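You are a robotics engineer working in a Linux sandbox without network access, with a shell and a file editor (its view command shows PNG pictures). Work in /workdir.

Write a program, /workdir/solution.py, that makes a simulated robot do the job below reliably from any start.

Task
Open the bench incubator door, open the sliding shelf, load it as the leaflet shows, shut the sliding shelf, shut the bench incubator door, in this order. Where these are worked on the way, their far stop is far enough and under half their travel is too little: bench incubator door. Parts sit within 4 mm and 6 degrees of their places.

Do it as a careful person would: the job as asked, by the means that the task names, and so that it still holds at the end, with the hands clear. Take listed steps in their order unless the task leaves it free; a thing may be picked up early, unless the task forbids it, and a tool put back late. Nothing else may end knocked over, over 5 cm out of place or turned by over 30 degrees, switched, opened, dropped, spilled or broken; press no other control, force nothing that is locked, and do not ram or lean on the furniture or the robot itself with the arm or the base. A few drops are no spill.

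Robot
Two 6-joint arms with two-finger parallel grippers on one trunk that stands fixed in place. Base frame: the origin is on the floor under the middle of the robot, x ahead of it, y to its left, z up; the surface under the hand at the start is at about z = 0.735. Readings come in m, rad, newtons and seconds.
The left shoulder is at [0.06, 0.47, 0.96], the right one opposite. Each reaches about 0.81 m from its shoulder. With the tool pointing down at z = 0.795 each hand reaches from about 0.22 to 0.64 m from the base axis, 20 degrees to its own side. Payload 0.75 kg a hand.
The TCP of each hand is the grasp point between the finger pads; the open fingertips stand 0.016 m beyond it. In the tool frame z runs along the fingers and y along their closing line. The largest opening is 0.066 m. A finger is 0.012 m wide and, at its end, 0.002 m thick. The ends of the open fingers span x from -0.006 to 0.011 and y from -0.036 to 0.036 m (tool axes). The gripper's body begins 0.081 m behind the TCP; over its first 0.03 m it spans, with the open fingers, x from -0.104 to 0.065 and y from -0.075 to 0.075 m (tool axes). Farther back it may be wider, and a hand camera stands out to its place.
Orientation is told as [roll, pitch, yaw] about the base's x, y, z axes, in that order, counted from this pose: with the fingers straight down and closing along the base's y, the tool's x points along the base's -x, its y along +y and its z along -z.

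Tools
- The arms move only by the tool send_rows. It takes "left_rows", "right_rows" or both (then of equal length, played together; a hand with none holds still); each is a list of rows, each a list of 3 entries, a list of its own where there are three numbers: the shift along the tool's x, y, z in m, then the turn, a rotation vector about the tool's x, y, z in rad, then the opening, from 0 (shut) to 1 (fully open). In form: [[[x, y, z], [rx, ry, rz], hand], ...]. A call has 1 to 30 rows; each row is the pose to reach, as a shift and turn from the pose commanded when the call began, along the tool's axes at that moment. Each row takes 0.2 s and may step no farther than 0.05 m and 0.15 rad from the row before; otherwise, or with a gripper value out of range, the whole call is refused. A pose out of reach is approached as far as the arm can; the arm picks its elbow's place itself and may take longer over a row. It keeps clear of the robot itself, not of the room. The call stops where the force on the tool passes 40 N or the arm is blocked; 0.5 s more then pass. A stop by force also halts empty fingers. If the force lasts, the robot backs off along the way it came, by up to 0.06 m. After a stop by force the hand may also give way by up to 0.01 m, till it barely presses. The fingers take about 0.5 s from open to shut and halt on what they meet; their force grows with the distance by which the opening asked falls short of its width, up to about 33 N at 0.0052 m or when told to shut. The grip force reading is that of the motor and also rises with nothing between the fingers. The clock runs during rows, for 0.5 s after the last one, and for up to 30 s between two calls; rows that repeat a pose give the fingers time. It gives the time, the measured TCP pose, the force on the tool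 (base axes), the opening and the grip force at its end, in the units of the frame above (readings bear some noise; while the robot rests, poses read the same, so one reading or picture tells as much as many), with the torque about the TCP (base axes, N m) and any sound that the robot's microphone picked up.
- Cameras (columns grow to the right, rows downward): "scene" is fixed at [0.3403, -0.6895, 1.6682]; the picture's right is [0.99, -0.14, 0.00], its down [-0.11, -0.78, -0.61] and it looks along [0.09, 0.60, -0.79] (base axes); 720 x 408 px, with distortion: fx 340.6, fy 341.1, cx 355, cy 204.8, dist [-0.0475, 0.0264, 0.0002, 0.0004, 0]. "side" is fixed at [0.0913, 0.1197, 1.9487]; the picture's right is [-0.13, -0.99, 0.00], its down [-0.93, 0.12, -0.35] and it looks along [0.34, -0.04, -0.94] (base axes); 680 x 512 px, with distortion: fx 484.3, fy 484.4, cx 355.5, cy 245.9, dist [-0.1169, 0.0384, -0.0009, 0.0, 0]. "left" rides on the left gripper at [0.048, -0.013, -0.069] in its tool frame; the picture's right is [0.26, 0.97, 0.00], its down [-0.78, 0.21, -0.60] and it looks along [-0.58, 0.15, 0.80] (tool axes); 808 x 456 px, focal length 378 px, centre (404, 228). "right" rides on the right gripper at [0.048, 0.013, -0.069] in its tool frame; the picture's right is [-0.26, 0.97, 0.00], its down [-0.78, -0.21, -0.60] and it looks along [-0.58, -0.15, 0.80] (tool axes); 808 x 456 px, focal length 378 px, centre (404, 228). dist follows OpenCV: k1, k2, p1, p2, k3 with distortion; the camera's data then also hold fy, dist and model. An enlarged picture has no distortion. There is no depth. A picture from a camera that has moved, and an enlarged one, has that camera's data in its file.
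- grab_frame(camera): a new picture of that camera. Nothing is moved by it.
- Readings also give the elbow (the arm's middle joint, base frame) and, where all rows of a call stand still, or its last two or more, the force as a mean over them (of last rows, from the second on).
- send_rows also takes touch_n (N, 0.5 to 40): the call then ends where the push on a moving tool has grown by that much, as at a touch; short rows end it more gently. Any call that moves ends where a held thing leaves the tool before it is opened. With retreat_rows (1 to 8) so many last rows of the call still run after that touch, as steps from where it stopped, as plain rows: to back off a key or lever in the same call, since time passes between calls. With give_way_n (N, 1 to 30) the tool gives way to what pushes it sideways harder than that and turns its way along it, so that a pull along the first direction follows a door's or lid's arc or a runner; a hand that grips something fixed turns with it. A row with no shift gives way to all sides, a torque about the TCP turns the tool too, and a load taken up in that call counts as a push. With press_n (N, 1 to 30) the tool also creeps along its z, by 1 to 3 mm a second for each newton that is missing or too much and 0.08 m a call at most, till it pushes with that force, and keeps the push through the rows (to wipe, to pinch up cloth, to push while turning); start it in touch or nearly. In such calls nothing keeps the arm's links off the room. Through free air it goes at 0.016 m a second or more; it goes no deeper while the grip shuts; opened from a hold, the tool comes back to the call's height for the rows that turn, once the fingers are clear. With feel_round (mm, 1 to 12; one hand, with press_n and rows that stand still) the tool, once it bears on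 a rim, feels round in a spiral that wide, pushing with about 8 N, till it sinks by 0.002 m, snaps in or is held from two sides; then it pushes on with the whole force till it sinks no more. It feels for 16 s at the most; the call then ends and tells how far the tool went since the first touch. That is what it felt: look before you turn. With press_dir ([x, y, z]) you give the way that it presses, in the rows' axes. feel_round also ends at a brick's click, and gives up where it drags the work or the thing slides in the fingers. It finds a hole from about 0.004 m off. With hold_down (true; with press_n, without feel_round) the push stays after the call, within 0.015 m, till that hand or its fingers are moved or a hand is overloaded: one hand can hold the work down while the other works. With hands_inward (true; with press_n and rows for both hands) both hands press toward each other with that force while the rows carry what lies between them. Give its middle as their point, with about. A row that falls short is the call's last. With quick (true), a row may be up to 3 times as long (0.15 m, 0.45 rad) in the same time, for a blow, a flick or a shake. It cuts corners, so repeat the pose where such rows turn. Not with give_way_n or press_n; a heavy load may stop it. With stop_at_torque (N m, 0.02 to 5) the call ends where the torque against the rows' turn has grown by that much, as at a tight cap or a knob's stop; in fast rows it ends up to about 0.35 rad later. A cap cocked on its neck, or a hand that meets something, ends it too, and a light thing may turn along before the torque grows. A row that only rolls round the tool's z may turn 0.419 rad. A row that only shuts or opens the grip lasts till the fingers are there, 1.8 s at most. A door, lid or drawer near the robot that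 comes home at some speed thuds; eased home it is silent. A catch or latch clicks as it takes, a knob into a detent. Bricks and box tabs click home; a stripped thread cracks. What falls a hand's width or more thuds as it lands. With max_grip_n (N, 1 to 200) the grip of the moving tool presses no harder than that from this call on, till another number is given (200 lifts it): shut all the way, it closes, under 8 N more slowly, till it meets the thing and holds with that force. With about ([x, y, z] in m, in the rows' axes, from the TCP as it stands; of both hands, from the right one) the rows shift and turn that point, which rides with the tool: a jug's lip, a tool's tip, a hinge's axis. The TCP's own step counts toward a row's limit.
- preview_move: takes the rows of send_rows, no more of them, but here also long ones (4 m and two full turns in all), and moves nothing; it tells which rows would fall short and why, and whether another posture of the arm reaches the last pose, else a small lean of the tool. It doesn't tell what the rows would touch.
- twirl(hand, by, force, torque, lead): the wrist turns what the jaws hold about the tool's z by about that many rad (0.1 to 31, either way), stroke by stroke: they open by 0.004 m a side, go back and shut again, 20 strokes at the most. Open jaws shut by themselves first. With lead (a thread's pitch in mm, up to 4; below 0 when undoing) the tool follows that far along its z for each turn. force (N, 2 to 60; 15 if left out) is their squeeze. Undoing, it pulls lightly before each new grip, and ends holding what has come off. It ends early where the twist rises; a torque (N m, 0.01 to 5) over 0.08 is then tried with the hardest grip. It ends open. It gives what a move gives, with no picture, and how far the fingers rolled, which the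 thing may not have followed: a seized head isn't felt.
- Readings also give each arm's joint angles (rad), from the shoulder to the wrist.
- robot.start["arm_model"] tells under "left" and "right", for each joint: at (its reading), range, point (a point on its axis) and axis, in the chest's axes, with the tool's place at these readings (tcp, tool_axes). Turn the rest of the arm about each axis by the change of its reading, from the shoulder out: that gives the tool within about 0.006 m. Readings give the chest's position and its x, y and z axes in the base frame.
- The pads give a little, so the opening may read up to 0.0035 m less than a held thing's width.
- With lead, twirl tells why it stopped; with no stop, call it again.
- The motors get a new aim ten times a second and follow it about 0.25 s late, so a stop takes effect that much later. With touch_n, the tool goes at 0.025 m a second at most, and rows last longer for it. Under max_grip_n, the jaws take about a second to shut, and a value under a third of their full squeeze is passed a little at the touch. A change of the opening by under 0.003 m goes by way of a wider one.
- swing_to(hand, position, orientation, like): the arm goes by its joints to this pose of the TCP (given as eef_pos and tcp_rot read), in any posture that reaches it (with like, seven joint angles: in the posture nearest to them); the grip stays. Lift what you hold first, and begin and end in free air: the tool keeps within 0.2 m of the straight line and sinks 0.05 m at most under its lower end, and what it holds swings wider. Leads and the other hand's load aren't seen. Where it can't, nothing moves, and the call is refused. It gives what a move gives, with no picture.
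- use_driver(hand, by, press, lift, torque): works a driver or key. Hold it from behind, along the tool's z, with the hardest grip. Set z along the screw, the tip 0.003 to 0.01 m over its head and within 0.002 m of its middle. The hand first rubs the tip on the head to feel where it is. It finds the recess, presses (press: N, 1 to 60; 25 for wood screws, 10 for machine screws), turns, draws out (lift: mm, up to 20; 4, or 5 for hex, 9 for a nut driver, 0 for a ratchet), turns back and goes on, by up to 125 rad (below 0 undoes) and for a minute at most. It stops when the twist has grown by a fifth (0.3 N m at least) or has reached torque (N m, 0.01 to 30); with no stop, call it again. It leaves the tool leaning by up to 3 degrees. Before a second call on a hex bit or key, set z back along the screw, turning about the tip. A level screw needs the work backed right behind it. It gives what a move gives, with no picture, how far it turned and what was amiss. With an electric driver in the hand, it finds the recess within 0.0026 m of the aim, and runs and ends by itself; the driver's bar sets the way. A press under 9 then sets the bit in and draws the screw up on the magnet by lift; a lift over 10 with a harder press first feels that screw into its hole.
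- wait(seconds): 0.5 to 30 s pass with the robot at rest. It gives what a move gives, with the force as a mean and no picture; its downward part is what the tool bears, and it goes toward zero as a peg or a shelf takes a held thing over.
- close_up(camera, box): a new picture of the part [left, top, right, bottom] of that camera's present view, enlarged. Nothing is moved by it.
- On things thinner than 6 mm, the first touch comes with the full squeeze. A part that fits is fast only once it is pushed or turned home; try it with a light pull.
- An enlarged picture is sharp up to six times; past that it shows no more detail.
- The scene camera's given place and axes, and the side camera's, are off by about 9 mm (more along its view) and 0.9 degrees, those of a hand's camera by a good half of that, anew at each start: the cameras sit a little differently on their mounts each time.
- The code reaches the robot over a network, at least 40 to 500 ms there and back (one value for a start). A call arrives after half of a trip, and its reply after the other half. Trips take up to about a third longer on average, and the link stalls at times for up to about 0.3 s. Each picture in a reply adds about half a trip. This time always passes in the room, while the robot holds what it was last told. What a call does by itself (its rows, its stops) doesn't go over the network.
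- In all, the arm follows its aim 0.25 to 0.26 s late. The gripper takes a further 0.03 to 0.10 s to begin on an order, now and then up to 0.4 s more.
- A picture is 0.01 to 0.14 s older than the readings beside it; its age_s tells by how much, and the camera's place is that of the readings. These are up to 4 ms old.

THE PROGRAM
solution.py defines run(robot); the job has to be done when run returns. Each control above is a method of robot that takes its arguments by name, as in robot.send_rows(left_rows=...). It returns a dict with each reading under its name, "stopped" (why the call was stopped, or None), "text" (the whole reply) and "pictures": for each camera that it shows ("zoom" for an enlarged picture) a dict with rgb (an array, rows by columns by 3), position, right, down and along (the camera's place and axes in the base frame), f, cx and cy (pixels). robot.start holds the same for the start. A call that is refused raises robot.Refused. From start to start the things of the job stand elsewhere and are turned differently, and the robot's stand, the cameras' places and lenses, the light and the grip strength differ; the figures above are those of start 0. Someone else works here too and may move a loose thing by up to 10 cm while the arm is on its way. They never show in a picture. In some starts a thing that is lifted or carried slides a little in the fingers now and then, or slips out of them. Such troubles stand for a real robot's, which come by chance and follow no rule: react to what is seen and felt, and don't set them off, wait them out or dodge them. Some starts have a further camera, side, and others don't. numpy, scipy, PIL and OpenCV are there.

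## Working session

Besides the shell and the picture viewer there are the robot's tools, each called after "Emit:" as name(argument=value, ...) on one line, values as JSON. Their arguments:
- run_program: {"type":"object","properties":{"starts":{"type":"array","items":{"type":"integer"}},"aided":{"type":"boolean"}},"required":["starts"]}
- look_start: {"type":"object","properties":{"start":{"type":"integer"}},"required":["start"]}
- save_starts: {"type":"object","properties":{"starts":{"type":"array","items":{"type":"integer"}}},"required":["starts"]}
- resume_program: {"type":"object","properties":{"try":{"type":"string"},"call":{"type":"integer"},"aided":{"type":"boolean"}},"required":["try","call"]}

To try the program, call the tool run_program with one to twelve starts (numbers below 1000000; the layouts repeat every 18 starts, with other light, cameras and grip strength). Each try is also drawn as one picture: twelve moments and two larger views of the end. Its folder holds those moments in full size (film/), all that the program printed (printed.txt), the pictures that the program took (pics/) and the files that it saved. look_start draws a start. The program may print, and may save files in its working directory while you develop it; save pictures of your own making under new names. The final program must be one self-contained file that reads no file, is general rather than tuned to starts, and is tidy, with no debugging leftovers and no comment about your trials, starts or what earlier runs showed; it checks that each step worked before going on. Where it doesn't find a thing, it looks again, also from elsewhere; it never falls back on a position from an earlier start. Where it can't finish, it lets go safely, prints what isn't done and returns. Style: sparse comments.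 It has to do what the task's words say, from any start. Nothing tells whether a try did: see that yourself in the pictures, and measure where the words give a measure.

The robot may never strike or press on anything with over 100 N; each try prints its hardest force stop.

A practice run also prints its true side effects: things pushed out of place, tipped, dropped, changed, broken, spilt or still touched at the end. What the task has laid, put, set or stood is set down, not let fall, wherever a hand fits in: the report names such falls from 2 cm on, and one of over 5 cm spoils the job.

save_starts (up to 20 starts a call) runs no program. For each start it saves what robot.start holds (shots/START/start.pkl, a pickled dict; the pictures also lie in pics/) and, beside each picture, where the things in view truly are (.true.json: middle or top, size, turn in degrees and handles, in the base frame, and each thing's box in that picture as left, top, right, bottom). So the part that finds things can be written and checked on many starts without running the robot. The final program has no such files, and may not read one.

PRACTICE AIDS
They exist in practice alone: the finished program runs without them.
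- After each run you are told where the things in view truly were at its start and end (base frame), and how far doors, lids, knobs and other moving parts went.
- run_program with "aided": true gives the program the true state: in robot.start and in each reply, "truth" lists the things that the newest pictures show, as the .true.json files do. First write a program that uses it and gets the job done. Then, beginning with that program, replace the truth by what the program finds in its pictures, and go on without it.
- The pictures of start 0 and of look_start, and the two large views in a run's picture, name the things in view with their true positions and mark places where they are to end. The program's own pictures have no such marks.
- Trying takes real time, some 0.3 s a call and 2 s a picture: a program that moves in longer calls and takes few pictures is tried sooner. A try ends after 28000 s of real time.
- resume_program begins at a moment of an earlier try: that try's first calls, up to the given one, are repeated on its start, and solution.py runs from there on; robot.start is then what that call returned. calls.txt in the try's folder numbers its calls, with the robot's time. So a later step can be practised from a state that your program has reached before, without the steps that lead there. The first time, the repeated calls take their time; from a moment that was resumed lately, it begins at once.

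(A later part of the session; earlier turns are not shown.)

Emit:
run_program(starts=[1,2,3,6,8,10,11,12,13,14], aided=true)

```text
start 1: the program ran to its end; ended at 2520 s after 1223 calls; force stops 0; side effects: none; picture: runs/024_start1/film.png
truly, at the start (base frame, m): bench incubator door middle [0.498, 0.061, 0.871], turned to 0.0 degrees (shut 0.0, open 150.0); sliding shelf middle [0.628, 0.047, 0.824], slid to 0.0 (shut 0.0, open 0.235); orange-capped flask middle [0.324, 0.454, 0.772], turned -87.0 degrees; blue-capped flask middle [0.302, 0.383, 0.772], turned -91.0 degrees; orange-capped flask middle [0.34, 0.283, 0.772], turned 172.0 degrees; blue-capped flask middle [0.452, 0.455, 0.772], turned -92.0 degrees; blue-capped flask middle [0.437, 0.375, 0.772], turned -95.0 degrees; orange-capped flask middle [0.446, 0.291, 0.772], turned -83.0 degrees; dish carrier middle [0.278, -0.304, 0.752], turned -25.0 degrees; small culture dish middle [0.486, -0.347, 0.741], turned -1.0 degrees; small culture dish middle [0.36, -0.529, 0.741], turned 38.0 degrees; small culture dish middle [0.3, -0.443, 0.741], turned 26.0 degrees; small culture dish middle [0.423, -0.22, 0.741], turned 45.0 degrees; wick pan middle [0.346, -0.022, 0.747], turned -5.0 degrees; temperature logger middle [0.552, -0.279, 0.745], turned -143.0 degrees
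truly, at the end (base frame, m): bench incubator door middle [0.498, 0.061, 0.871], turned to 0.0 degrees (shut 0.0, open 150.0); sliding shelf middle [0.628, 0.047, 0.824], slid to -0.0 (shut 0.0, open 0.235); orange-capped flask middle [0.596, 0.038, 0.888], turned -90.0 degrees; blue-capped flask middle [0.596, -0.048, 0.888], turned -91.0 degrees; orange-capped flask middle [0.597, 0.037, 0.836], turned -90.0 degrees; blue-capped flask middle [0.596, -0.048, 0.862], turned -91.0 degrees; blue-capped flask middle [0.597, -0.049, 0.836], turned -90.0 degrees; orange-capped flask middle [0.597, 0.037, 0.862], turned -90.0 degrees; dish carrier middle [0.609, 0.14, 0.84], turned -90.0 degrees; small culture dish middle [0.567, 0.119, 0.835], turned -16.0 degrees; small culture dish middle [0.568, 0.161, 0.835], turned 109.0 degrees; small culture dish middle [0.65, 0.119, 0.835], turned 175.0 degrees; small culture dish middle [0.651, 0.162, 0.835], turned 64.0 degrees; wick pan middle [0.691, -0.001, 0.835], turned 90.0 degrees; temperature logger middle [0.703, 0.14, 0.833], turned 90.0 degrees; light switch rocker middle [0.45, 0.695, 1.193], turned to 7.0 degrees (shut -7.0, open 7.0)
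truly, parts that move: bench incubator door turns from 0 (shut) to 150 (open) degrees: 0 at the start, 0 to 79.8 on the way, 0 at the end; sliding shelf slides from 0 (shut) to 235 (open) mm: 0 at the start, 0 to 198.1 on the way, -0 at the end; light switch rocker turns from -7 (shut) to 7 (open) degrees: 7 at the start, 7 to 7 on the way, 7 at the end

start 2: the program ran to its end; ended at 2085 s after 922 calls; force stops 0; side effects: bi door is still touched; picture: runs/024_start2/film.png
truly, at the start (base frame, m): bench incubator door middle [0.498, 0.011, 0.871], turned to 0.0 degrees (shut 0.0, open 150.0); sliding shelf middle [0.628, -0.003, 0.824], slid to 0.0 (shut 0.0, open 0.235); orange-capped flask middle [0.326, 0.399, 0.772], turned -82.0 degrees; blue-capped flask middle [0.339, 0.316, 0.772], turned -88.0 degrees; orange-capped flask middle [0.323, 0.235, 0.772], turned -88.0 degrees; blue-capped flask middle [0.452, 0.393, 0.772], turned -93.0 degrees; blue-capped flask middle [0.451, 0.319, 0.772], turned -86.0 degrees; orange-capped flask middle [0.443, 0.248, 0.772], turned -88.0 degrees; dish carrier middle [0.288, -0.091, 0.752], turned -100.0 degrees; small culture dish middle [0.402, -0.231, 0.741], turned 145.0 degrees; small culture dish middle [0.334, -0.505, 0.741], turned 159.0 degrees; small culture dish middle [0.28, -0.198, 0.741], turned 67.0 degrees; small culture dish middle [0.456, -0.346, 0.741], turned 34.0 degrees; wick pan middle [0.371, 0.046, 0.747], turned 82.0 degrees; temperature logger middle [0.56, -0.271, 0.745], turned 107.0 degrees
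truly, at the end (base frame, m): bench incubator door middle [0.327, -0.144, 0.871], turned to 79.3 degrees (shut 0.0, open 150.0); sliding shelf middle [0.437, -0.003, 0.824], slid to 0.1907 (shut 0.0, open 0.235); deck of the sliding shelf top [0.441, 0.0, 0.823], turned -90.0 degrees; orange-capped flask middle [0.326, 0.399, 0.772], turned -82.0 degrees; blue-capped flask middle [0.339, 0.316, 0.772], turned -88.0 degrees; orange-capped flask middle [0.323, 0.235, 0.772], turned -88.0 degrees; blue-capped flask middle [0.452, 0.393, 0.772], turned -93.0 degrees; blue-capped flask middle [0.451, 0.319, 0.772], turned -86.0 degrees; orange-capped flask middle [0.443, 0.248, 0.772], turned -88.0 degrees; dish carrier middle [0.42, 0.09, 0.84], turned -90.0 degrees; small culture dish middle [0.402, -0.231, 0.741], turned 145.0 degrees; small culture dish middle [0.334, -0.505, 0.741], turned 159.0 degrees; small culture dish middle [0.561, 0.07, 0.741], turned 10.0 degrees; small culture dish middle [0.456, -0.346, 0.741], turned 34.0 degrees; wick pan middle [0.5, -0.051, 0.835], turned 90.0 degrees; temperature logger middle [0.512, 0.09, 0.833], turned -90.0 degrees
truly, parts that move: bench incubator door turns from 0 (shut) to 150 (open) degrees: 0 at the start, 0 to 79.7 on the way, 79.3 at the end; sliding shelf slides from 0 (shut) to 235 (open) mm: 0 at the start, 0 to 196.6 on the way, 190.7 at the end; light switch rocker turns from -7 (shut) to 7 (open) degrees: 7 at the start, 7 to 7 on the way, 7 at the end
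Stopped while loading one dish: the dish is not where it was. Not done: loading one dish, loading one dish, loading one dish, loading one dish, loading one orange flask, loading one orange flask, loading one orange flask, loading one blue flask, loading one blue flask, loading one blue flask, checking the dishes, shutting the shelf, shutting the door, clearing the hands

start 3: the program ran to its end; ended at 1858 s after 909 calls; force stops 0; side effects: none; picture: runs/024_start3/film.png
truly, at the start (base frame, m): bench incubator door middle [0.498, 0.061, 0.871], turned to 0.0 degrees (shut 0.0, open 150.0); sliding shelf middle [0.628, 0.047, 0.824], slid to 0.0 (shut 0.0, open 0.235); orange-capped flask middle [0.324, 0.454, 0.772], turned -87.0 degrees; blue-capped flask middle [0.323, 0.359, 0.772], turned -96.0 degrees; orange-capped flask middle [0.324, 0.285, 0.772], turned -88.0 degrees; blue-capped flask middle [0.448, 0.468, 0.772], turned 140.0 degrees; blue-capped flask middle [0.446, 0.372, 0.772], turned -91.0 degrees; orange-capped flask middle [0.445, 0.294, 0.772], turned -84.0 degrees; dish carrier middle [0.442, 0.109, 0.752], turned 173.0 degrees; small culture dish middle [0.376, -0.254, 0.741], turned -3.0 degrees; small culture dish middle [0.505, -0.369, 0.741], turned -63.0 degrees; small culture dish middle [0.343, -0.335, 0.741], turned 66.0 degrees; small culture dish middle [0.445, -0.194, 0.741], turned 176.0 degrees; wick pan middle [0.339, -0.166, 0.747], turned -27.0 degrees; temperature logger middle [0.449, -0.288, 0.745], turned 170.0 degrees
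truly, at the end (base frame, m): bench incubator door middle [0.498, 0.061, 0.871], turned to 0.0 degrees (shut 0.0, open 150.0); sliding shelf middle [0.628, 0.047, 0.824], slid to -0.0 (shut 0.0, open 0.235); orange-capped flask middle [0.596, 0.039, 0.888], turned -90.0 degrees; blue-capped flask middle [0.596, -0.048, 0.862], turned -90.0 degrees; orange-capped flask middle [0.596, 0.037, 0.862], turned -90.0 degrees; blue-capped flask middle [0.596, -0.048, 0.888], turned -90.0 degrees; blue-capped flask middle [0.597, -0.049, 0.836], turned -91.0 degrees; orange-capped flask middle [0.596, 0.038, 0.836], turned -90.0 degrees; dish carrier middle [0.609, 0.139, 0.84], turned -90.0 degrees; small culture dish middle [0.568, 0.118, 0.835], turned -108.0 degrees; small culture dish middle [0.651, 0.161, 0.835], turned -64.0 degrees; small culture dish middle [0.568, 0.161, 0.835], turned 125.0 degrees; small culture dish middle [0.649, 0.118, 0.835], turned -154.0 degrees; wick pan middle [0.692, -0.002, 0.835], turned 90.0 degrees; temperature logger middle [0.701, 0.14, 0.833], turned -90.0 degrees; light switch rocker middle [0.45, 0.695, 1.193], turned to 7.0 degrees (shut -7.0, open 7.0)
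truly, parts that move: bench incubator door turns from 0 (shut) to 150 (open) degrees: 0 at the start, 0 to 79.8 on the way, 0 at the end; sliding shelf slides from 0 (shut) to 235 (open) mm: 0 at the start, 0 to 197.9 on the way, -0 at the end; light switch rocker turns from -7 (shut) to 7 (open) degrees: 7 at the start, 7 to 7 on the way, 7 at the end

start 6: the program ran to its end; ended at 2142 s after 1107 calls; force stops 1, the hardest at 40 N; side effects: none; picture: runs/024_start6/film.png
truly, at the start (base frame, m): bench incubator door middle [0.498, 0.061, 0.871], turned to 0.0 degrees (shut 0.0, open 150.0); sliding shelf middle [0.628, 0.047, 0.824], slid to 0.0 (shut 0.0, open 0.235); orange-capped flask middle [0.327, 0.449, 0.772], turned -93.0 degrees; blue-capped flask middle [0.324, 0.371, 0.772], turned -94.0 degrees; orange-capped flask middle [0.304, 0.294, 0.772], turned -102.0 degrees; blue-capped flask middle [0.446, 0.451, 0.772], turned -93.0 degrees; blue-capped flask middle [0.452, 0.369, 0.772], turned -86.0 degrees; orange-capped flask middle [0.48, 0.296, 0.772], turned -95.0 degrees; dish carrier middle [0.463, 0.064, 0.752], turned -71.0 degrees; small culture dish middle [0.368, -0.074, 0.741], turned -3.0 degrees; small culture dish middle [0.541, -0.282, 0.741], turned 65.0 degrees; small culture dish middle [0.593, -0.17, 0.741], turned -50.0 degrees; small culture dish middle [0.298, -0.4, 0.741], turned -136.0 degrees; wick pan middle [0.459, -0.166, 0.747], turned -171.0 degrees; temperature logger middle [0.363, -0.307, 0.745], turned -48.0 degrees; leaflet middle [0.707, 0.473, 0.868], turned -82.0 degrees
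truly, at the end (base frame, m): bench incubator door middle [0.498, 0.061, 0.871], turned to 0.0 degrees (shut 0.0, open 150.0); sliding shelf middle [0.628, 0.047, 0.824], slid to -0.0 (shut 0.0, open 0.235); orange-capped flask middle [0.597, 0.037, 0.888], turned -90.0 degrees; blue-capped flask middle [0.597, -0.049, 0.862], turned -90.0 degrees; orange-capped flask middle [0.596, 0.038, 0.836], turned -90.0 degrees; blue-capped flask middle [0.596, -0.049, 0.888], turned -90.0 degrees; blue-capped flask middle [0.597, -0.049, 0.836], turned -90.0 degrees; orange-capped flask middle [0.597, 0.038, 0.862], turned -90.0 degrees; dish carrier middle [0.609, 0.14, 0.84], turned -90.0 degrees; small culture dish middle [0.65, 0.161, 0.835], turned 152.0 degrees; small culture dish middle [0.567, 0.118, 0.835], turned -156.0 degrees; small culture dish middle [0.568, 0.161, 0.835], turned 40.0 degrees; small culture dish middle [0.65, 0.118, 0.835], turned -76.0 degrees; wick pan middle [0.691, -0.001, 0.835], turned -90.0 degrees; temperature logger middle [0.701, 0.139, 0.833], turned 90.0 degrees
truly, parts that move: bench incubator door turns from 0 (shut) to 150 (open) degrees: 0 at the start, 0 to 79.7 on the way, 0 at the end; sliding shelf slides from 0 (shut) to 235 (open) mm: 0 at the start, 0 to 195.9 on the way, -0 at the end

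start 8: the program ran to its end; ended at 706 s after 337 calls; force stops 0; side effects: bi door is still touched; picture: runs/024_start8/film.png
truly, at the start (base frame, m): bench incubator door middle [0.498, 0.011, 0.871], turned to 0.0 degrees (shut 0.0, open 150.0); sliding shelf middle [0.628, -0.003, 0.824], slid to 0.0 (shut 0.0, open 0.235); orange-capped flask middle [0.324, 0.404, 0.772], turned -87.0 degrees; blue-capped flask middle [0.325, 0.307, 0.772], turned -92.0 degrees; orange-capped flask middle [0.324, 0.235, 0.772], turned -88.0 degrees; blue-capped flask middle [0.438, 0.394, 0.772], turned -92.0 degrees; blue-capped flask middle [0.44, 0.314, 0.772], turned -79.0 degrees; orange-capped flask middle [0.446, 0.225, 0.772], turned -94.0 degrees; dish carrier middle [0.289, -0.263, 0.752], turned -77.0 degrees; small culture dish middle [0.384, 0.036, 0.741], turned -61.0 degrees; small culture dish middle [0.277, -0.493, 0.741], turned -117.0 degrees; small culture dish middle [0.315, -0.049, 0.741], turned 170.0 degrees; small culture dish middle [0.314, -0.125, 0.741], turned 1.0 degrees; wick pan middle [0.481, -0.319, 0.747], turned -162.0 degrees; temperature logger middle [0.47, -0.22, 0.745], turned 161.0 degrees
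truly, at the end (base frame, m): bench incubator door middle [0.326, -0.146, 0.871], turned to 79.7 degrees (shut 0.0, open 150.0); sliding shelf middle [0.43, -0.003, 0.824], slid to 0.1976 (shut 0.0, open 0.235); deck of the sliding shelf top [0.434, 0.0, 0.823], turned -90.0 degrees; orange-capped flask middle [0.324, 0.404, 0.772], turned -87.0 degrees; orange-capped flask middle [0.324, 0.235, 0.772], turned -88.0 degrees; blue-capped flask middle [0.438, 0.394, 0.772], turned -92.0 degrees; blue-capped flask middle [0.44, 0.314, 0.772], turned -79.0 degrees; orange-capped flask middle [0.446, 0.225, 0.772], turned -94.0 degrees; dish carrier middle [0.286, -0.285, 0.752], turned -92.0 degrees; small culture dish middle [0.457, 0.502, 0.741], turned 0.0 degrees; small culture dish middle [0.277, -0.493, 0.741], turned -117.0 degrees; small culture dish middle [0.336, 0.501, 0.741], turned -11.0 degrees; small culture dish middle [0.398, 0.501, 0.741], turned -14.0 degrees; wick pan middle [0.393, -0.211, 0.747], turned 162.0 degrees; temperature logger middle [0.508, -0.278, 0.745], turned 171.0 degrees; light switch rocker middle [0.45, 0.645, 1.193], turned to 7.0 degrees (shut -7.0, open 7.0)
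truly, parts that move: bench incubator door turns from 0 (shut) to 150 (open) degrees: 0 at the start, 0 to 79.8 on the way, 79.7 at the end; sliding shelf slides from 0 (shut) to 235 (open) mm: 0 at the start, 0 to 198.2 on the way, 197.6 at the end; light switch rocker turns from -7 (shut) to 7 (open) degrees: 7 at the start, 7 to 7 on the way, 7 at the end
Stopped while loading one pan: the pan met something on its way down. Not done: loading one pan, loading one logger, loading one carrier, loading one dish, loading one dish, loading one dish, loading one dish, loading one orange flask, loading one orange flask, loading one orange flask, loading one blue flask, loading one blue flask, loading one blue flask, checking the dishes, shutting the shelf, shutting the door, clearing the hands

start 10: the program ran to its end; ended at 1729 s after 887 calls; force stops 0; side effects: none; picture: runs/024_start10/film.png
truly, at the start (base frame, m): bench incubator door middle [0.498, 0.061, 0.871], turned to 0.0 degrees (shut 0.0, open 150.0); sliding shelf middle [0.628, 0.047, 0.824], slid to 0.0 (shut 0.0, open 0.235); orange-capped flask middle [0.324, 0.454, 0.772], turned -87.0 degrees; blue-capped flask middle [0.332, 0.371, 0.772], turned -75.0 degrees; orange-capped flask middle [0.324, 0.285, 0.772], turned -88.0 degrees; blue-capped flask middle [0.449, 0.442, 0.772], turned -91.0 degrees; blue-capped flask middle [0.455, 0.353, 0.772], turned -89.0 degrees; orange-capped flask middle [0.451, 0.285, 0.772], turned -90.0 degrees; dish carrier middle [0.337, 0.088, 0.752], turned -172.0 degrees; small culture dish middle [0.293, -0.036, 0.741], turned -20.0 degrees; small culture dish middle [0.605, -0.411, 0.741], turned 14.0 degrees; small culture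 dish middle [0.393, -0.037, 0.741], turned -65.0 degrees; small culture dish middle [0.378, -0.304, 0.741], turned -33.0 degrees; wick pan middle [0.387, -0.205, 0.747], turned 19.0 degrees; temperature logger middle [0.523, -0.172, 0.745], turned 84.0 degrees; leaflet middle [0.64, 0.458, 0.868], turned -86.0 degrees
truly, at the end (base frame, m): bench incubator door middle [0.498, 0.061, 0.871], turned to -0.0 degrees (shut 0.0, open 150.0); sliding shelf middle [0.628, 0.047, 0.824], slid to -0.0 (shut 0.0, open 0.235); orange-capped flask middle [0.596, 0.039, 0.888], turned -90.0 degrees; blue-capped flask middle [0.596, -0.048, 0.888], turned -90.0 degrees; orange-capped flask middle [0.597, 0.038, 0.836], turned -90.0 degrees; blue-capped flask middle [0.596, -0.047, 0.836], turned -90.0 degrees; blue-capped flask middle [0.597, -0.049, 0.862], turned -89.0 degrees; orange-capped flask middle [0.597, 0.038, 0.862], turned -90.0 degrees; dish carrier middle [0.61, 0.139, 0.84], turned -90.0 degrees; small culture dish middle [0.651, 0.161, 0.835], turned 110.0 degrees; small culture dish middle [0.569, 0.162, 0.835], turned 108.0 degrees; small culture dish middle [0.651, 0.118, 0.835], turned 10.0 degrees; small culture dish middle [0.569, 0.119, 0.835], turned 161.0 degrees; wick pan middle [0.691, -0.001, 0.835], turned -90.0 degrees; temperature logger middle [0.703, 0.14, 0.833], turned -90.0 degrees; light switch rocker middle [0.45, 0.695, 1.193], turned to 7.0 degrees (shut -7.0, open 7.0)
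truly, parts that move: bench incubator door turns from 0 (shut) to 150 (open) degrees: 0 at the start, 0 to 79.7 on the way, -0 at the end; sliding shelf slides from 0 (shut) to 235 (open) mm: 0 at the start, 0 to 197.2 on the way, -0 at the end; light switch rocker turns from -7 (shut) to 7 (open) degrees: 7 at the start, 7 to 7 on the way, 7 at the end

start 11: the program ran to its end; ended at 2238 s after 1100 calls; force stops 0; side effects: none; picture: runs/024_start11/film.png
truly, at the start (base frame, m): bench incubator door middle [0.498, 0.061, 0.871], turned to 0.0 degrees (shut 0.0, open 150.0); sliding shelf middle [0.628, 0.047, 0.824], slid to 0.0 (shut 0.0, open 0.235); orange-capped flask middle [0.324, 0.454, 0.772], turned -87.0 degrees; blue-capped flask middle [0.314, 0.362, 0.772], turned -97.0 degrees; orange-capped flask middle [0.324, 0.285, 0.772], turned -88.0 degrees; blue-capped flask middle [0.452, 0.455, 0.772], turned -92.0 degrees; blue-capped flask middle [0.462, 0.376, 0.772], turned 67.0 degrees; orange-capped flask middle [0.451, 0.285, 0.772], turned -90.0 degrees; dish carrier middle [0.287, -0.181, 0.752], turned 135.0 degrees; small culture dish middle [0.533, -0.273, 0.741], turned -4.0 degrees; small culture dish middle [0.278, 0.062, 0.741], turned -166.0 degrees; small culture dish middle [0.372, -0.403, 0.741], turned 108.0 degrees; small culture dish middle [0.438, -0.323, 0.741], turned -14.0 degrees; wick pan middle [0.461, -0.153, 0.747], turned 100.0 degrees; temperature logger middle [0.477, -0.47, 0.745], turned 108.0 degrees
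truly, at the end (base frame, m): bench incubator door middle [0.498, 0.061, 0.871], turned to 0.0 degrees (shut 0.0, open 150.0); sliding shelf middle [0.628, 0.047, 0.824], slid to -0.0 (shut 0.0, open 0.235); orange-capped flask middle [0.596, 0.037, 0.888], turned -90.0 degrees; blue-capped flask middle [0.597, -0.049, 0.862], turned -90.0 degrees; orange-capped flask middle [0.597, 0.039, 0.862], turned -90.0 degrees; blue-capped flask middle [0.597, -0.048, 0.836], turned -90.0 degrees; blue-capped flask middle [0.597, -0.048, 0.888], turned -91.0 degrees; orange-capped flask middle [0.596, 0.039, 0.836], turned -90.0 degrees; dish carrier middle [0.609, 0.138, 0.84], turned 90.0 degrees; small culture dish middle [0.651, 0.116, 0.835], turned -50.0 degrees; small culture dish middle [0.651, 0.16, 0.835], turned -75.0 degrees; small culture dish middle [0.568, 0.159, 0.835], turned -161.0 degrees; small culture dish middle [0.568, 0.116, 0.835], turned -149.0 degrees; wick pan middle [0.693, -0.003, 0.835], turned -90.0 degrees; temperature logger middle [0.703, 0.14, 0.833], turned 90.0 degrees; light switch rocker middle [0.45, 0.695, 1.193], turned to 7.0 degrees (shut -7.0, open 7.0)
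truly, parts that move: bench incubator door turns from 0 (shut) to 150 (open) degrees: 0 at the start, 0 to 79.7 on the way, 0 at the end; sliding shelf slides from 0 (shut) to 235 (open) mm: 0 at the start, 0 to 197.1 on the way, -0 at the end; light switch rocker turns from -7 (shut) to 7 (open) degrees: 7 at the start, 7 to 7 on the way, 7 at the end

start 12: the program ran to its end; ended at 1909 s after 901 calls; force stops 0; side effects: none; picture: runs/024_start12/film.png
truly, at the start (base frame, m): bench incubator door middle [0.498, 0.011, 0.871], turned to 0.0 degrees (shut 0.0, open 150.0); sliding shelf middle [0.628, -0.003, 0.824], slid to 0.0 (shut 0.0, open 0.235); orange-capped flask middle [0.324, 0.404, 0.772], turned -87.0 degrees; blue-capped flask middle [0.332, 0.31, 0.772], turned -84.0 degrees; orange-capped flask middle [0.324, 0.235, 0.772], turned -88.0 degrees; blue-capped flask middle [0.46, 0.401, 0.772], turned -94.0 degrees; blue-capped flask middle [0.449, 0.321, 0.772], turned -89.0 degrees; orange-capped flask middle [0.451, 0.235, 0.772], turned -90.0 degrees; dish carrier middle [0.405, -0.1, 0.752], turned 96.0 degrees; small culture dish middle [0.313, -0.29, 0.741], turned -148.0 degrees; small culture dish middle [0.263, -0.178, 0.741], turned -15.0 degrees; small culture dish middle [0.546, -0.296, 0.741], turned 9.0 degrees; small culture dish middle [0.524, -0.496, 0.741], turned 55.0 degrees; wick pan middle [0.443, -0.304, 0.747], turned 89.0 degrees; temperature logger middle [0.344, -0.465, 0.745], turned 2.0 degrees
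truly, at the end (base frame, m): bench incubator door middle [0.498, 0.011, 0.871], turned to -0.0 degrees (shut 0.0, open 150.0); sliding shelf middle [0.628, -0.003, 0.824], slid to -0.0 (shut 0.0, open 0.235); orange-capped flask middle [0.596, -0.011, 0.888], turned -90.0 degrees; blue-capped flask middle [0.596, -0.099, 0.888], turned -90.0 degrees; orange-capped flask middle [0.597, -0.013, 0.862], turned -90.0 degrees; blue-capped flask middle [0.597, -0.099, 0.836], turned -90.0 degrees; blue-capped flask middle [0.596, -0.099, 0.862], turned -90.0 degrees; orange-capped flask middle [0.597, -0.013, 0.836], turned -90.0 degrees; dish carrier middle [0.609, 0.09, 0.84], turned 90.0 degrees; small culture dish middle [0.567, 0.111, 0.835], turned -179.0 degrees; small culture dish middle [0.649, 0.112, 0.835], turned -43.0 degrees; small culture dish middle [0.65, 0.069, 0.835], turned -96.0 degrees; small culture dish middle [0.568, 0.068, 0.835], turned -167.0 degrees; wick pan middle [0.692, -0.051, 0.835], turned -90.0 degrees; temperature logger middle [0.702, 0.09, 0.833], turned 90.0 degrees; light switch rocker middle [0.45, 0.645, 1.193], turned to 7.0 degrees (shut -7.0, open 7.0)
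truly, parts that move: bench incubator door turns from 0 (shut) to 150 (open) degrees: 0 at the start, 0 to 79.6 on the way, -0 at the end; sliding shelf slides from 0 (shut) to 235 (open) mm: 0 at the start, 0 to 195.7 on the way, -0 at the end; light switch rocker turns from -7 (shut) to 7 (open) degrees: 7 at the start, 7 to 7 on the way, 7 at the end

start 13: the program ran to its end; ended at 2195 s after 1094 calls; force stops 0; side effects: none; picture: runs/024_start13/film.png
truly, at the start (base frame, m): bench incubator door middle [0.498, 0.061, 0.871], turned to 0.0 degrees (shut 0.0, open 150.0); sliding shelf middle [0.628, 0.047, 0.824], slid to 0.0 (shut 0.0, open 0.235); orange-capped flask middle [0.32, 0.452, 0.772], turned -86.0 degrees; blue-capped flask middle [0.322, 0.369, 0.772], turned -95.0 degrees; orange-capped flask middle [0.32, 0.279, 0.772], turned 116.0 degrees; blue-capped flask middle [0.441, 0.446, 0.772], turned -94.0 degrees; blue-capped flask middle [0.443, 0.371, 0.772], turned -84.0 degrees; orange-capped flask middle [0.451, 0.285, 0.772], turned -90.0 degrees; dish carrier middle [0.349, 0.145, 0.752], turned -174.0 degrees; small culture dish middle [0.433, -0.029, 0.741], turned 11.0 degrees; small culture dish middle [0.29, -0.37, 0.741], turned -44.0 degrees; small culture dish middle [0.434, -0.229, 0.741], turned 31.0 degrees; small culture dish middle [0.466, 0.044, 0.741], turned 8.0 degrees; wick pan middle [0.595, -0.354, 0.747], turned -71.0 degrees; temperature logger middle [0.511, -0.157, 0.745], turned -151.0 degrees
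truly, at the end (base frame, m): bench incubator door middle [0.498, 0.061, 0.871], turned to 0.0 degrees (shut 0.0, open 150.0); sliding shelf middle [0.628, 0.047, 0.824], slid to -0.0 (shut 0.0, open 0.235); orange-capped flask middle [0.596, 0.038, 0.888], turned -91.0 degrees; blue-capped flask middle [0.596, -0.048, 0.862], turned -90.0 degrees; orange-capped flask middle [0.596, 0.038, 0.862], turned -89.0 degrees; blue-capped flask middle [0.597, -0.049, 0.836], turned -89.0 degrees; blue-capped flask middle [0.596, -0.047, 0.888], turned -90.0 degrees; orange-capped flask middle [0.597, 0.037, 0.836], turned -90.0 degrees; dish carrier middle [0.61, 0.139, 0.84], turned 90.0 degrees; small culture dish middle [0.652, 0.118, 0.835], turned -93.0 degrees; small culture dish middle [0.569, 0.161, 0.835], turned 1.0 degrees; small culture dish middle [0.651, 0.161, 0.835], turned 28.0 degrees; wick pan middle [0.692, -0.003, 0.835], turned 90.0 degrees; temperature logger middle [0.702, 0.14, 0.833], turned 90.0 degrees; light switch rocker middle [0.45, 0.695, 1.193], turned to 7.0 degrees (shut -7.0, open 7.0)
truly, parts that move: bench incubator door turns from 0 (shut) to 150 (open) degrees: 0 at the start, 0 to 79.8 on the way, 0 at the end; sliding shelf slides from 0 (shut) to 235 (open) mm: 0 at the start, 0 to 198.8 on the way, -0 at the end; light switch rocker turns from -7 (shut) to 7 (open) degrees: 7 at the start, 7 to 7 on the way, 7 at the end

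start 14: the program ran to its end; ended at 2583 s after 1117 calls; force stops 0; side effects: none; picture: runs/024_start14/film.png
truly, at the start (base frame, m): bench incubator door middle [0.498, 0.011, 0.871], turned to 0.0 degrees (shut 0.0, open 150.0); sliding shelf middle [0.628, -0.003, 0.824], slid to 0.0 (shut 0.0, open 0.235); orange-capped flask middle [0.337, 0.395, 0.772], turned -89.0 degrees; blue-capped flask middle [0.342, 0.319, 0.772], turned -97.0 degrees; orange-capped flask middle [0.34, 0.243, 0.772], turned -93.0 degrees; blue-capped flask middle [0.452, 0.405, 0.772], turned -92.0 degrees; blue-capped flask middle [0.486, 0.317, 0.772], turned 99.0 degrees; orange-capped flask middle [0.451, 0.235, 0.772], turned -90.0 degrees; dish carrier middle [0.324, -0.188, 0.752], turned -137.0 degrees; small culture dish middle [0.623, -0.252, 0.741], turned 62.0 degrees; small culture dish middle [0.34, -0.339, 0.741], turned -34.0 degrees; small culture dish middle [0.271, -0.481, 0.741], turned -34.0 degrees; small culture dish middle [0.478, -0.244, 0.741], turned -107.0 degrees; wick pan middle [0.323, 0.064, 0.747], turned 164.0 degrees; temperature logger middle [0.457, -0.166, 0.745], turned -82.0 degrees
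truly, at the end (base frame, m): bench incubator door middle [0.498, 0.011, 0.871], turned to -0.0 degrees (shut 0.0, open 150.0); sliding shelf middle [0.628, -0.003, 0.824], slid to -0.0 (shut 0.0, open 0.235); orange-capped flask middle [0.597, -0.012, 0.888], turned -90.0 degrees; blue-capped flask middle [0.596, -0.098, 0.862], turned -91.0 degrees; orange-capped flask middle [0.597, -0.013, 0.836], turned -90.0 degrees; blue-capped flask middle [0.596, -0.099, 0.836], turned -90.0 degrees; blue-capped flask middle [0.596, -0.098, 0.888], turned -90.0 degrees; orange-capped flask middle [0.597, -0.012, 0.862], turned -90.0 degrees; dish carrier middle [0.61, 0.09, 0.84], turned -90.0 degrees; small culture dish middle [0.651, 0.068, 0.835], turned 2.0 degrees; small culture dish middle [0.569, 0.069, 0.835], turned -35.0 degrees; wick pan middle [0.692, -0.051, 0.835], turned -90.0 degrees; temperature logger middle [0.703, 0.089, 0.833], turned -90.0 degrees; light switch rocker middle [0.45, 0.645, 1.193], turned to 7.0 degrees (shut -7.0, open 7.0)
truly, parts that move: bench incubator door turns from 0 (shut) to 150 (open) degrees: 0 at the start, 0 to 79.7 on the way, -0 at the end; sliding shelf slides from 0 (shut) to 235 (open) mm: 0 at the start, 0 to 197.4 on the way, -0 at the end; light switch rocker turns from -7 (shut) to 7 (open) degrees: 7 at the start, 7 to 7 on the way, 7 at the end
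```

```bash
cd /workdir; for s in 1 2 3 6 8 10 11 12 13 14; do echo == $s; grep -h "RETRY\|UNCOVER\|heard: th\|REFUSED" runs/024_start$s/dbg.txt | cut -c1-140; done
```

```text
== 1
[337] !!!! RETRY the left arm was stopped: stopped in row 9 (left hand): the held thing left the tool; the commanded pose is now the measure
[500] !!!! RETRY the dish does not go into its place
[591] !!!! RETRY the dish does not go into its place
[679] !!!! RETRY the dish does not go into its place
== 2
[110] !!!! RETRY the carrier has moved
[317] !!!! RETRY the hand has no room to set the logger down as it is held
[490] !!!! RETRY the dish does not go into its place
[577] !!!! RETRY the dish does not go into its place
[612] REPLY ['heard: thud', 'stopped in row 9 (left hand): the held thing left the tool; the commanded pose is now the measured one']
[612] !!!! RETRY the left arm was stopped: stopped in row 9 (left hand): the held thing left the tool; the commanded pose is now the measure
[643] !!!! RETRY the grip missed the dish
[673] !!!! RETRY the grip missed the dish
[891] !!!! RETRY the dish is not where it was
[918] !!!! RETRY the dish is not where it was
== 3
[86] !!!! RETRY the pan has moved
== 6
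[172] !!!! RETRY the carrier met something on its way down
[181] !!!! RETRY the carrier met something on its way down
[190] !!!! RETRY the carrier met something on its way down
[199] !!!! RETRY the carrier met something on its way down
[208] !!!! RETRY the carrier met something on its way down
[213] !!!! RETRY the left arm was stopped: stopped in row 5 (left hand): the held thing left the tool; the commanded pose is now the measure
[323] !!!! RETRY the left arm was stopped: stopped in row 2 (left hand): the force on the tool passed its limit at 40 N (the readings are fr
[446] !!!! RETRY the left arm was stopped: stopped in row 4 (left hand): the held thing left the tool; the commanded pose is now the measure
[905] !!!! RETRY the hand has no room to set the blue flask down as it is held
== 8
[216] !!!! RETRY the pan met something on its way down
[260] !!!! RETRY the pan met something on its way down
[270] !!!! RETRY the pan met something on its way down
[280] !!!! RETRY the pan met something on its way down
[290] !!!! RETRY the pan met something on its way down
[300] !!!! RETRY the pan met something on its way down
[310] !!!! RETRY the pan met something on its way down
[317] REPLY ['heard: thud', 'stopped in row 22 (right hand): the held thing left the tool; the commanded pose is now the measured one']
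[317] !!!! RETRY the right arm was stopped: stopped in row 22 (right hand): the held thing left the tool; the commanded pose is now the meas
== 10
== 11
[488] !!!! RETRY the dish has moved
[698] !!!! RETRY the dish does not go into its place
== 12
[187] !!!! RETRY the right arm was stopped: stopped in row 8 (right hand): the held thing left the tool; the commanded pose is now the measu
[875] !!!! RETRY something is in the way of the left hand
== 13
[89] !!!! RETRY the grip missed the carrier
[109] !!!! RETRY the carrier slipped out
[110] !!!! RETRY the left arm was stopped: stopped in row 1 (left hand): the held thing left the tool; the commanded pose is now the measure
[691] !!!! RETRY the dish does not go into its place
[774] !!!! RETRY the dish does not go into its place
== 14
[231] !!!! RETRY the left arm was stopped: stopped in row 9 (left hand): the held thing left the tool; the commanded pose is now the measure
[287] !!!! RETRY the left arm was stopped: stopped in row 10 (left hand): the held thing left the tool; the commanded pose is now the measur
[439] REPLY ['heard: thud', 'stopped in row 10 (right hand): the held thing left the tool; the commanded pose is now the measured one']
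[439] !!!! RETRY the right arm was stopped: stopped in row 10 (right hand): the held thing left the tool; the commanded pose is now the meas
```

```bash
cd /workdir && ./lg 024_start8 | cut -c1-220 | tail -75
```

```text
[130] fit dish 1 0.75 96 [-0.5 0.6 -0.2 -0. 0. -0.] off [-0.5, 0.8, -0.2] 0.0deg tilt0
[133] fit dish 2 0.7 191 [0.1 -0.1 0.2 0. 0. 0.] off [-0.5, 1.0, 0.0] 0.0deg tilt0
[134] reach [-1.2 0.3 -1.2]
[135] gripped dish 0.0374 0.0385
[137] load dish 0.5 87 [-1.9 0.1 0.5 0.1 14.6 0.] 0.0374 [-1.1, 1.1, -0.2] 0.0deg tilt0
[142] load dish 0.4 87 [-0.2 -0.1 -2.3 -0. 14.8 0.] 0.0374 [1.2, 0.8, 0.9] 0.0deg tilt0
[144] down 0.7787
[148] ==== STEP 2 opening the door t 339.6 cpu 51
[151] reach [-1.3 -1.9 0.1]
[152] reach [0.5 0.4 -1.5]
[155] door [49.2 49.3] [-7.2 22.4 -5.]
[161] see door 0.82 74 [49.3 49.2] [49.4, 0.0]
[164] reach [-1.2 1.3 -0.4]
[166] door [78. 78.1] [5.2 14.3 -3.]
[167] door [78.7 78.6] [6.4 16.3 -3.]
[168] door [79.4 79.] [6.5 20.6 -6.2]
[169] door [80.1 79.4] [8.3 24.9 -6.7]
[170] door [80.8 79.9] [8.2 27. -6.9]
[176] see door 0.83 138 [79.9 79.7] [79.8, 0.0, 7.0]
[177] ==== STEP 3 making room for the shelf t 400.1 cpu 52
[178] ==== STEP 4 opening the shelf t 402.1 cpu 53
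[182] reach [0.8 -0.2 0.8]
[185] shelf 0.193 0.1927 [7.3 -16.2 -8.3]
[186] shelf 0.198 0.1978 [6.8 -16.8 -9.]
[187] shelf 0.202 0.1984 [12.2 -15.6 -11.2]
[198] shelf 3 0.34 1597 [-1. 1.1 1.1] [-1.2 1.1 0.2] [79.8, 0.1981]
[199] ==== STEP 5 loading one pan t 454.6 cpu 54
[199] MOVE pan right 36 (50, 0, 12, 0, 0, 0.0, 0.0) [477.9 -319.6] (([265., -25.]), 1.57)
[202] fit pan 1 0.82 108 [0.6 0.6 1.2 0. -0. 1.5] off [-0.5, -1.3, 0.5] -0.3deg tilt0
[204] fit pan 2 0.72 189 [0.1 0.1 -0.7 0. -0. 2.8] off [-0.4, -1.1, -0.1] -0.2deg tilt0
[205] reach [-0.8 0.7 0.5]
[206] gripped pan 0.0497 0.05
[208] load pan 0.84 80 [1.2 -0.4 -1.2 0.7 -3.8 -7.4] 0.0497 [0.7, -0.7, -0.7] 0.1deg tilt0
[213] load pan 0.8 74 [-6.9 -0.3 6.2 -0.8 22. 0.9] 0.0497 [1.2, -6.2, 11.9] -0.2deg tilt1
[216] down 11.1543
[216] !!!! RETRY the pan met something on its way down
[220] load pan 0.82 74 [-0.5 0. 0.1 0.2 27.4 2.1] 0.0497 [1.1, -7.0, 11.7] -0.4deg tilt0
[227] load pan 0.77 76 [3.6 -0.2 -2.7 1.5 -7.8 5.1] 0.0497 [-2.3, 2.7, 8.9] 0.6deg tilt1
[230] down 8.0099
[241] shelf 3 0.37 1886 [0.4 -0.2 -0.3] [-1. 0.9 -0.1] [79.8, 0.1979]
[241] MOVE pan right 32 (50, 0, 12, 0, 0, 0.0, 0.0) [419.5 -271.7] (([265., -25.]), 1.57)
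[245] fit pan 1 0.5 108 [0.8 -3.7 1.8 0. -0. -1.4] off [-4.8, 0.4, 9.9] 0.2deg tilt0
[247] fit pan 2 0.43 188 [0.1 2.7 1. -0. -0. 2.7] off [-2.3, 1.3, 10.9] 0.3deg tilt0
[248] reach [1.3 -0.7 -0.5]
[249] gripped pan 0.0496 0.05
[251] load pan 0.72 77 [-0.9 -1.1 -1.2 -0.3 -5.5 -0.6] 0.0496 [-2.3, 2.7, 9.7] -0.1deg tilt0
[257] load pan 0.8 74 [-3.6 0.2 2.6 -1.1 9. -6.1] 0.0496 [1.2, -7.2, 12.2] -0.1deg tilt1
[260] down 11.7362
[260] !!!! RETRY the pan met something on its way down
[264] load pan 0.68 74 [-0.1 0.1 -0.5 -0.1 6.9 0.2] 0.0496 [1.8, -7.7, 10.8] 0.2deg tilt0
[267] load pan 0.83 75 [0.2 -0. 0.6 0.3 18.6 2.2] 0.0496 [1.2, -6.5, 12.0] -0.2deg tilt1
[270] down 11.5914
[270] !!!! RETRY the pan met something on its way down
[274] load pan 0.82 75 [-0.1 0. 0.2 0.2 16.4 1.2] 0.0496 [0.9, -7.4, 11.8] 0.2deg tilt0
[277] load pan 0.82 75 [-0. 0. 0. 0. 0. 0.] 0.0496 [1.4, -7.5, 12.2] 0.0deg tilt1
[280] down 11.5325
[280] !!!! RETRY the pan met something on its way down
[284] load pan 0.8 75 [-0.2 0. 0.1 0.2 22.5 0.5] 0.0496 [1.5, -7.1, 12.1] 0.3deg tilt0
[287] load pan 0.83 75 [-0. 0. 0. 0. 0.8 -0.1] 0.0496 [1.6, -7.1, 11.9] 0.0deg tilt1
[290] down 11.3768
[290] !!!! RETRY the pan met something on its way down
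[294] load pan 0.81 75 [-0.1 -0. 0.1 0.3 22.2 0.1] 0.0496 [1.4, -7.0, 12.1] 0.1deg tilt0
[297] load pan 0.83 75 [-0. 0. -0. 0. 0. -0.] 0.0496 [0.7, -7.3, 11.5] -0.3deg tilt1
[300] down 11.0188
[300] !!!! RETRY the pan met something on its way down
[304] load pan 0.82 75 [-0.2 -0. 0.1 -0.1 13.5 -1.] 0.0496 [1.4, -7.8, 12.0] -0.4deg tilt0
[307] load pan 0.84 75 [-0. -0. -0. 0. 0.4 -0.1] 0.0496 [1.6, -7.7, 11.1] -0.1deg tilt0
[310] down 11.2053
[310] !!!! RETRY the pan met something on its way down
[314] load pan 0.84 75 [-0. 0. 0.1 0.1 18.5 0.2] 0.0496 [1.6, -7.8, 11.9] -0.0deg tilt0
[317] REPLY ['heard: thud', 'stopped in row 22 (right hand): the held thing left the tool; the commanded pose is now the measured one']
[317] !!!! RETRY the right arm was stopped: stopped in row 22 (right hand): the held thing left the tool; the commanded pose is now the measured one
[333] shelf 3 0.35 1703 [0.3 0.1 0.2] [-1. 1. 0.] [79.7, 0.1976]
[337] ==== STEP 6 END t 705.5 cpu 69
[337] cpu 68.9384 MB 241
```

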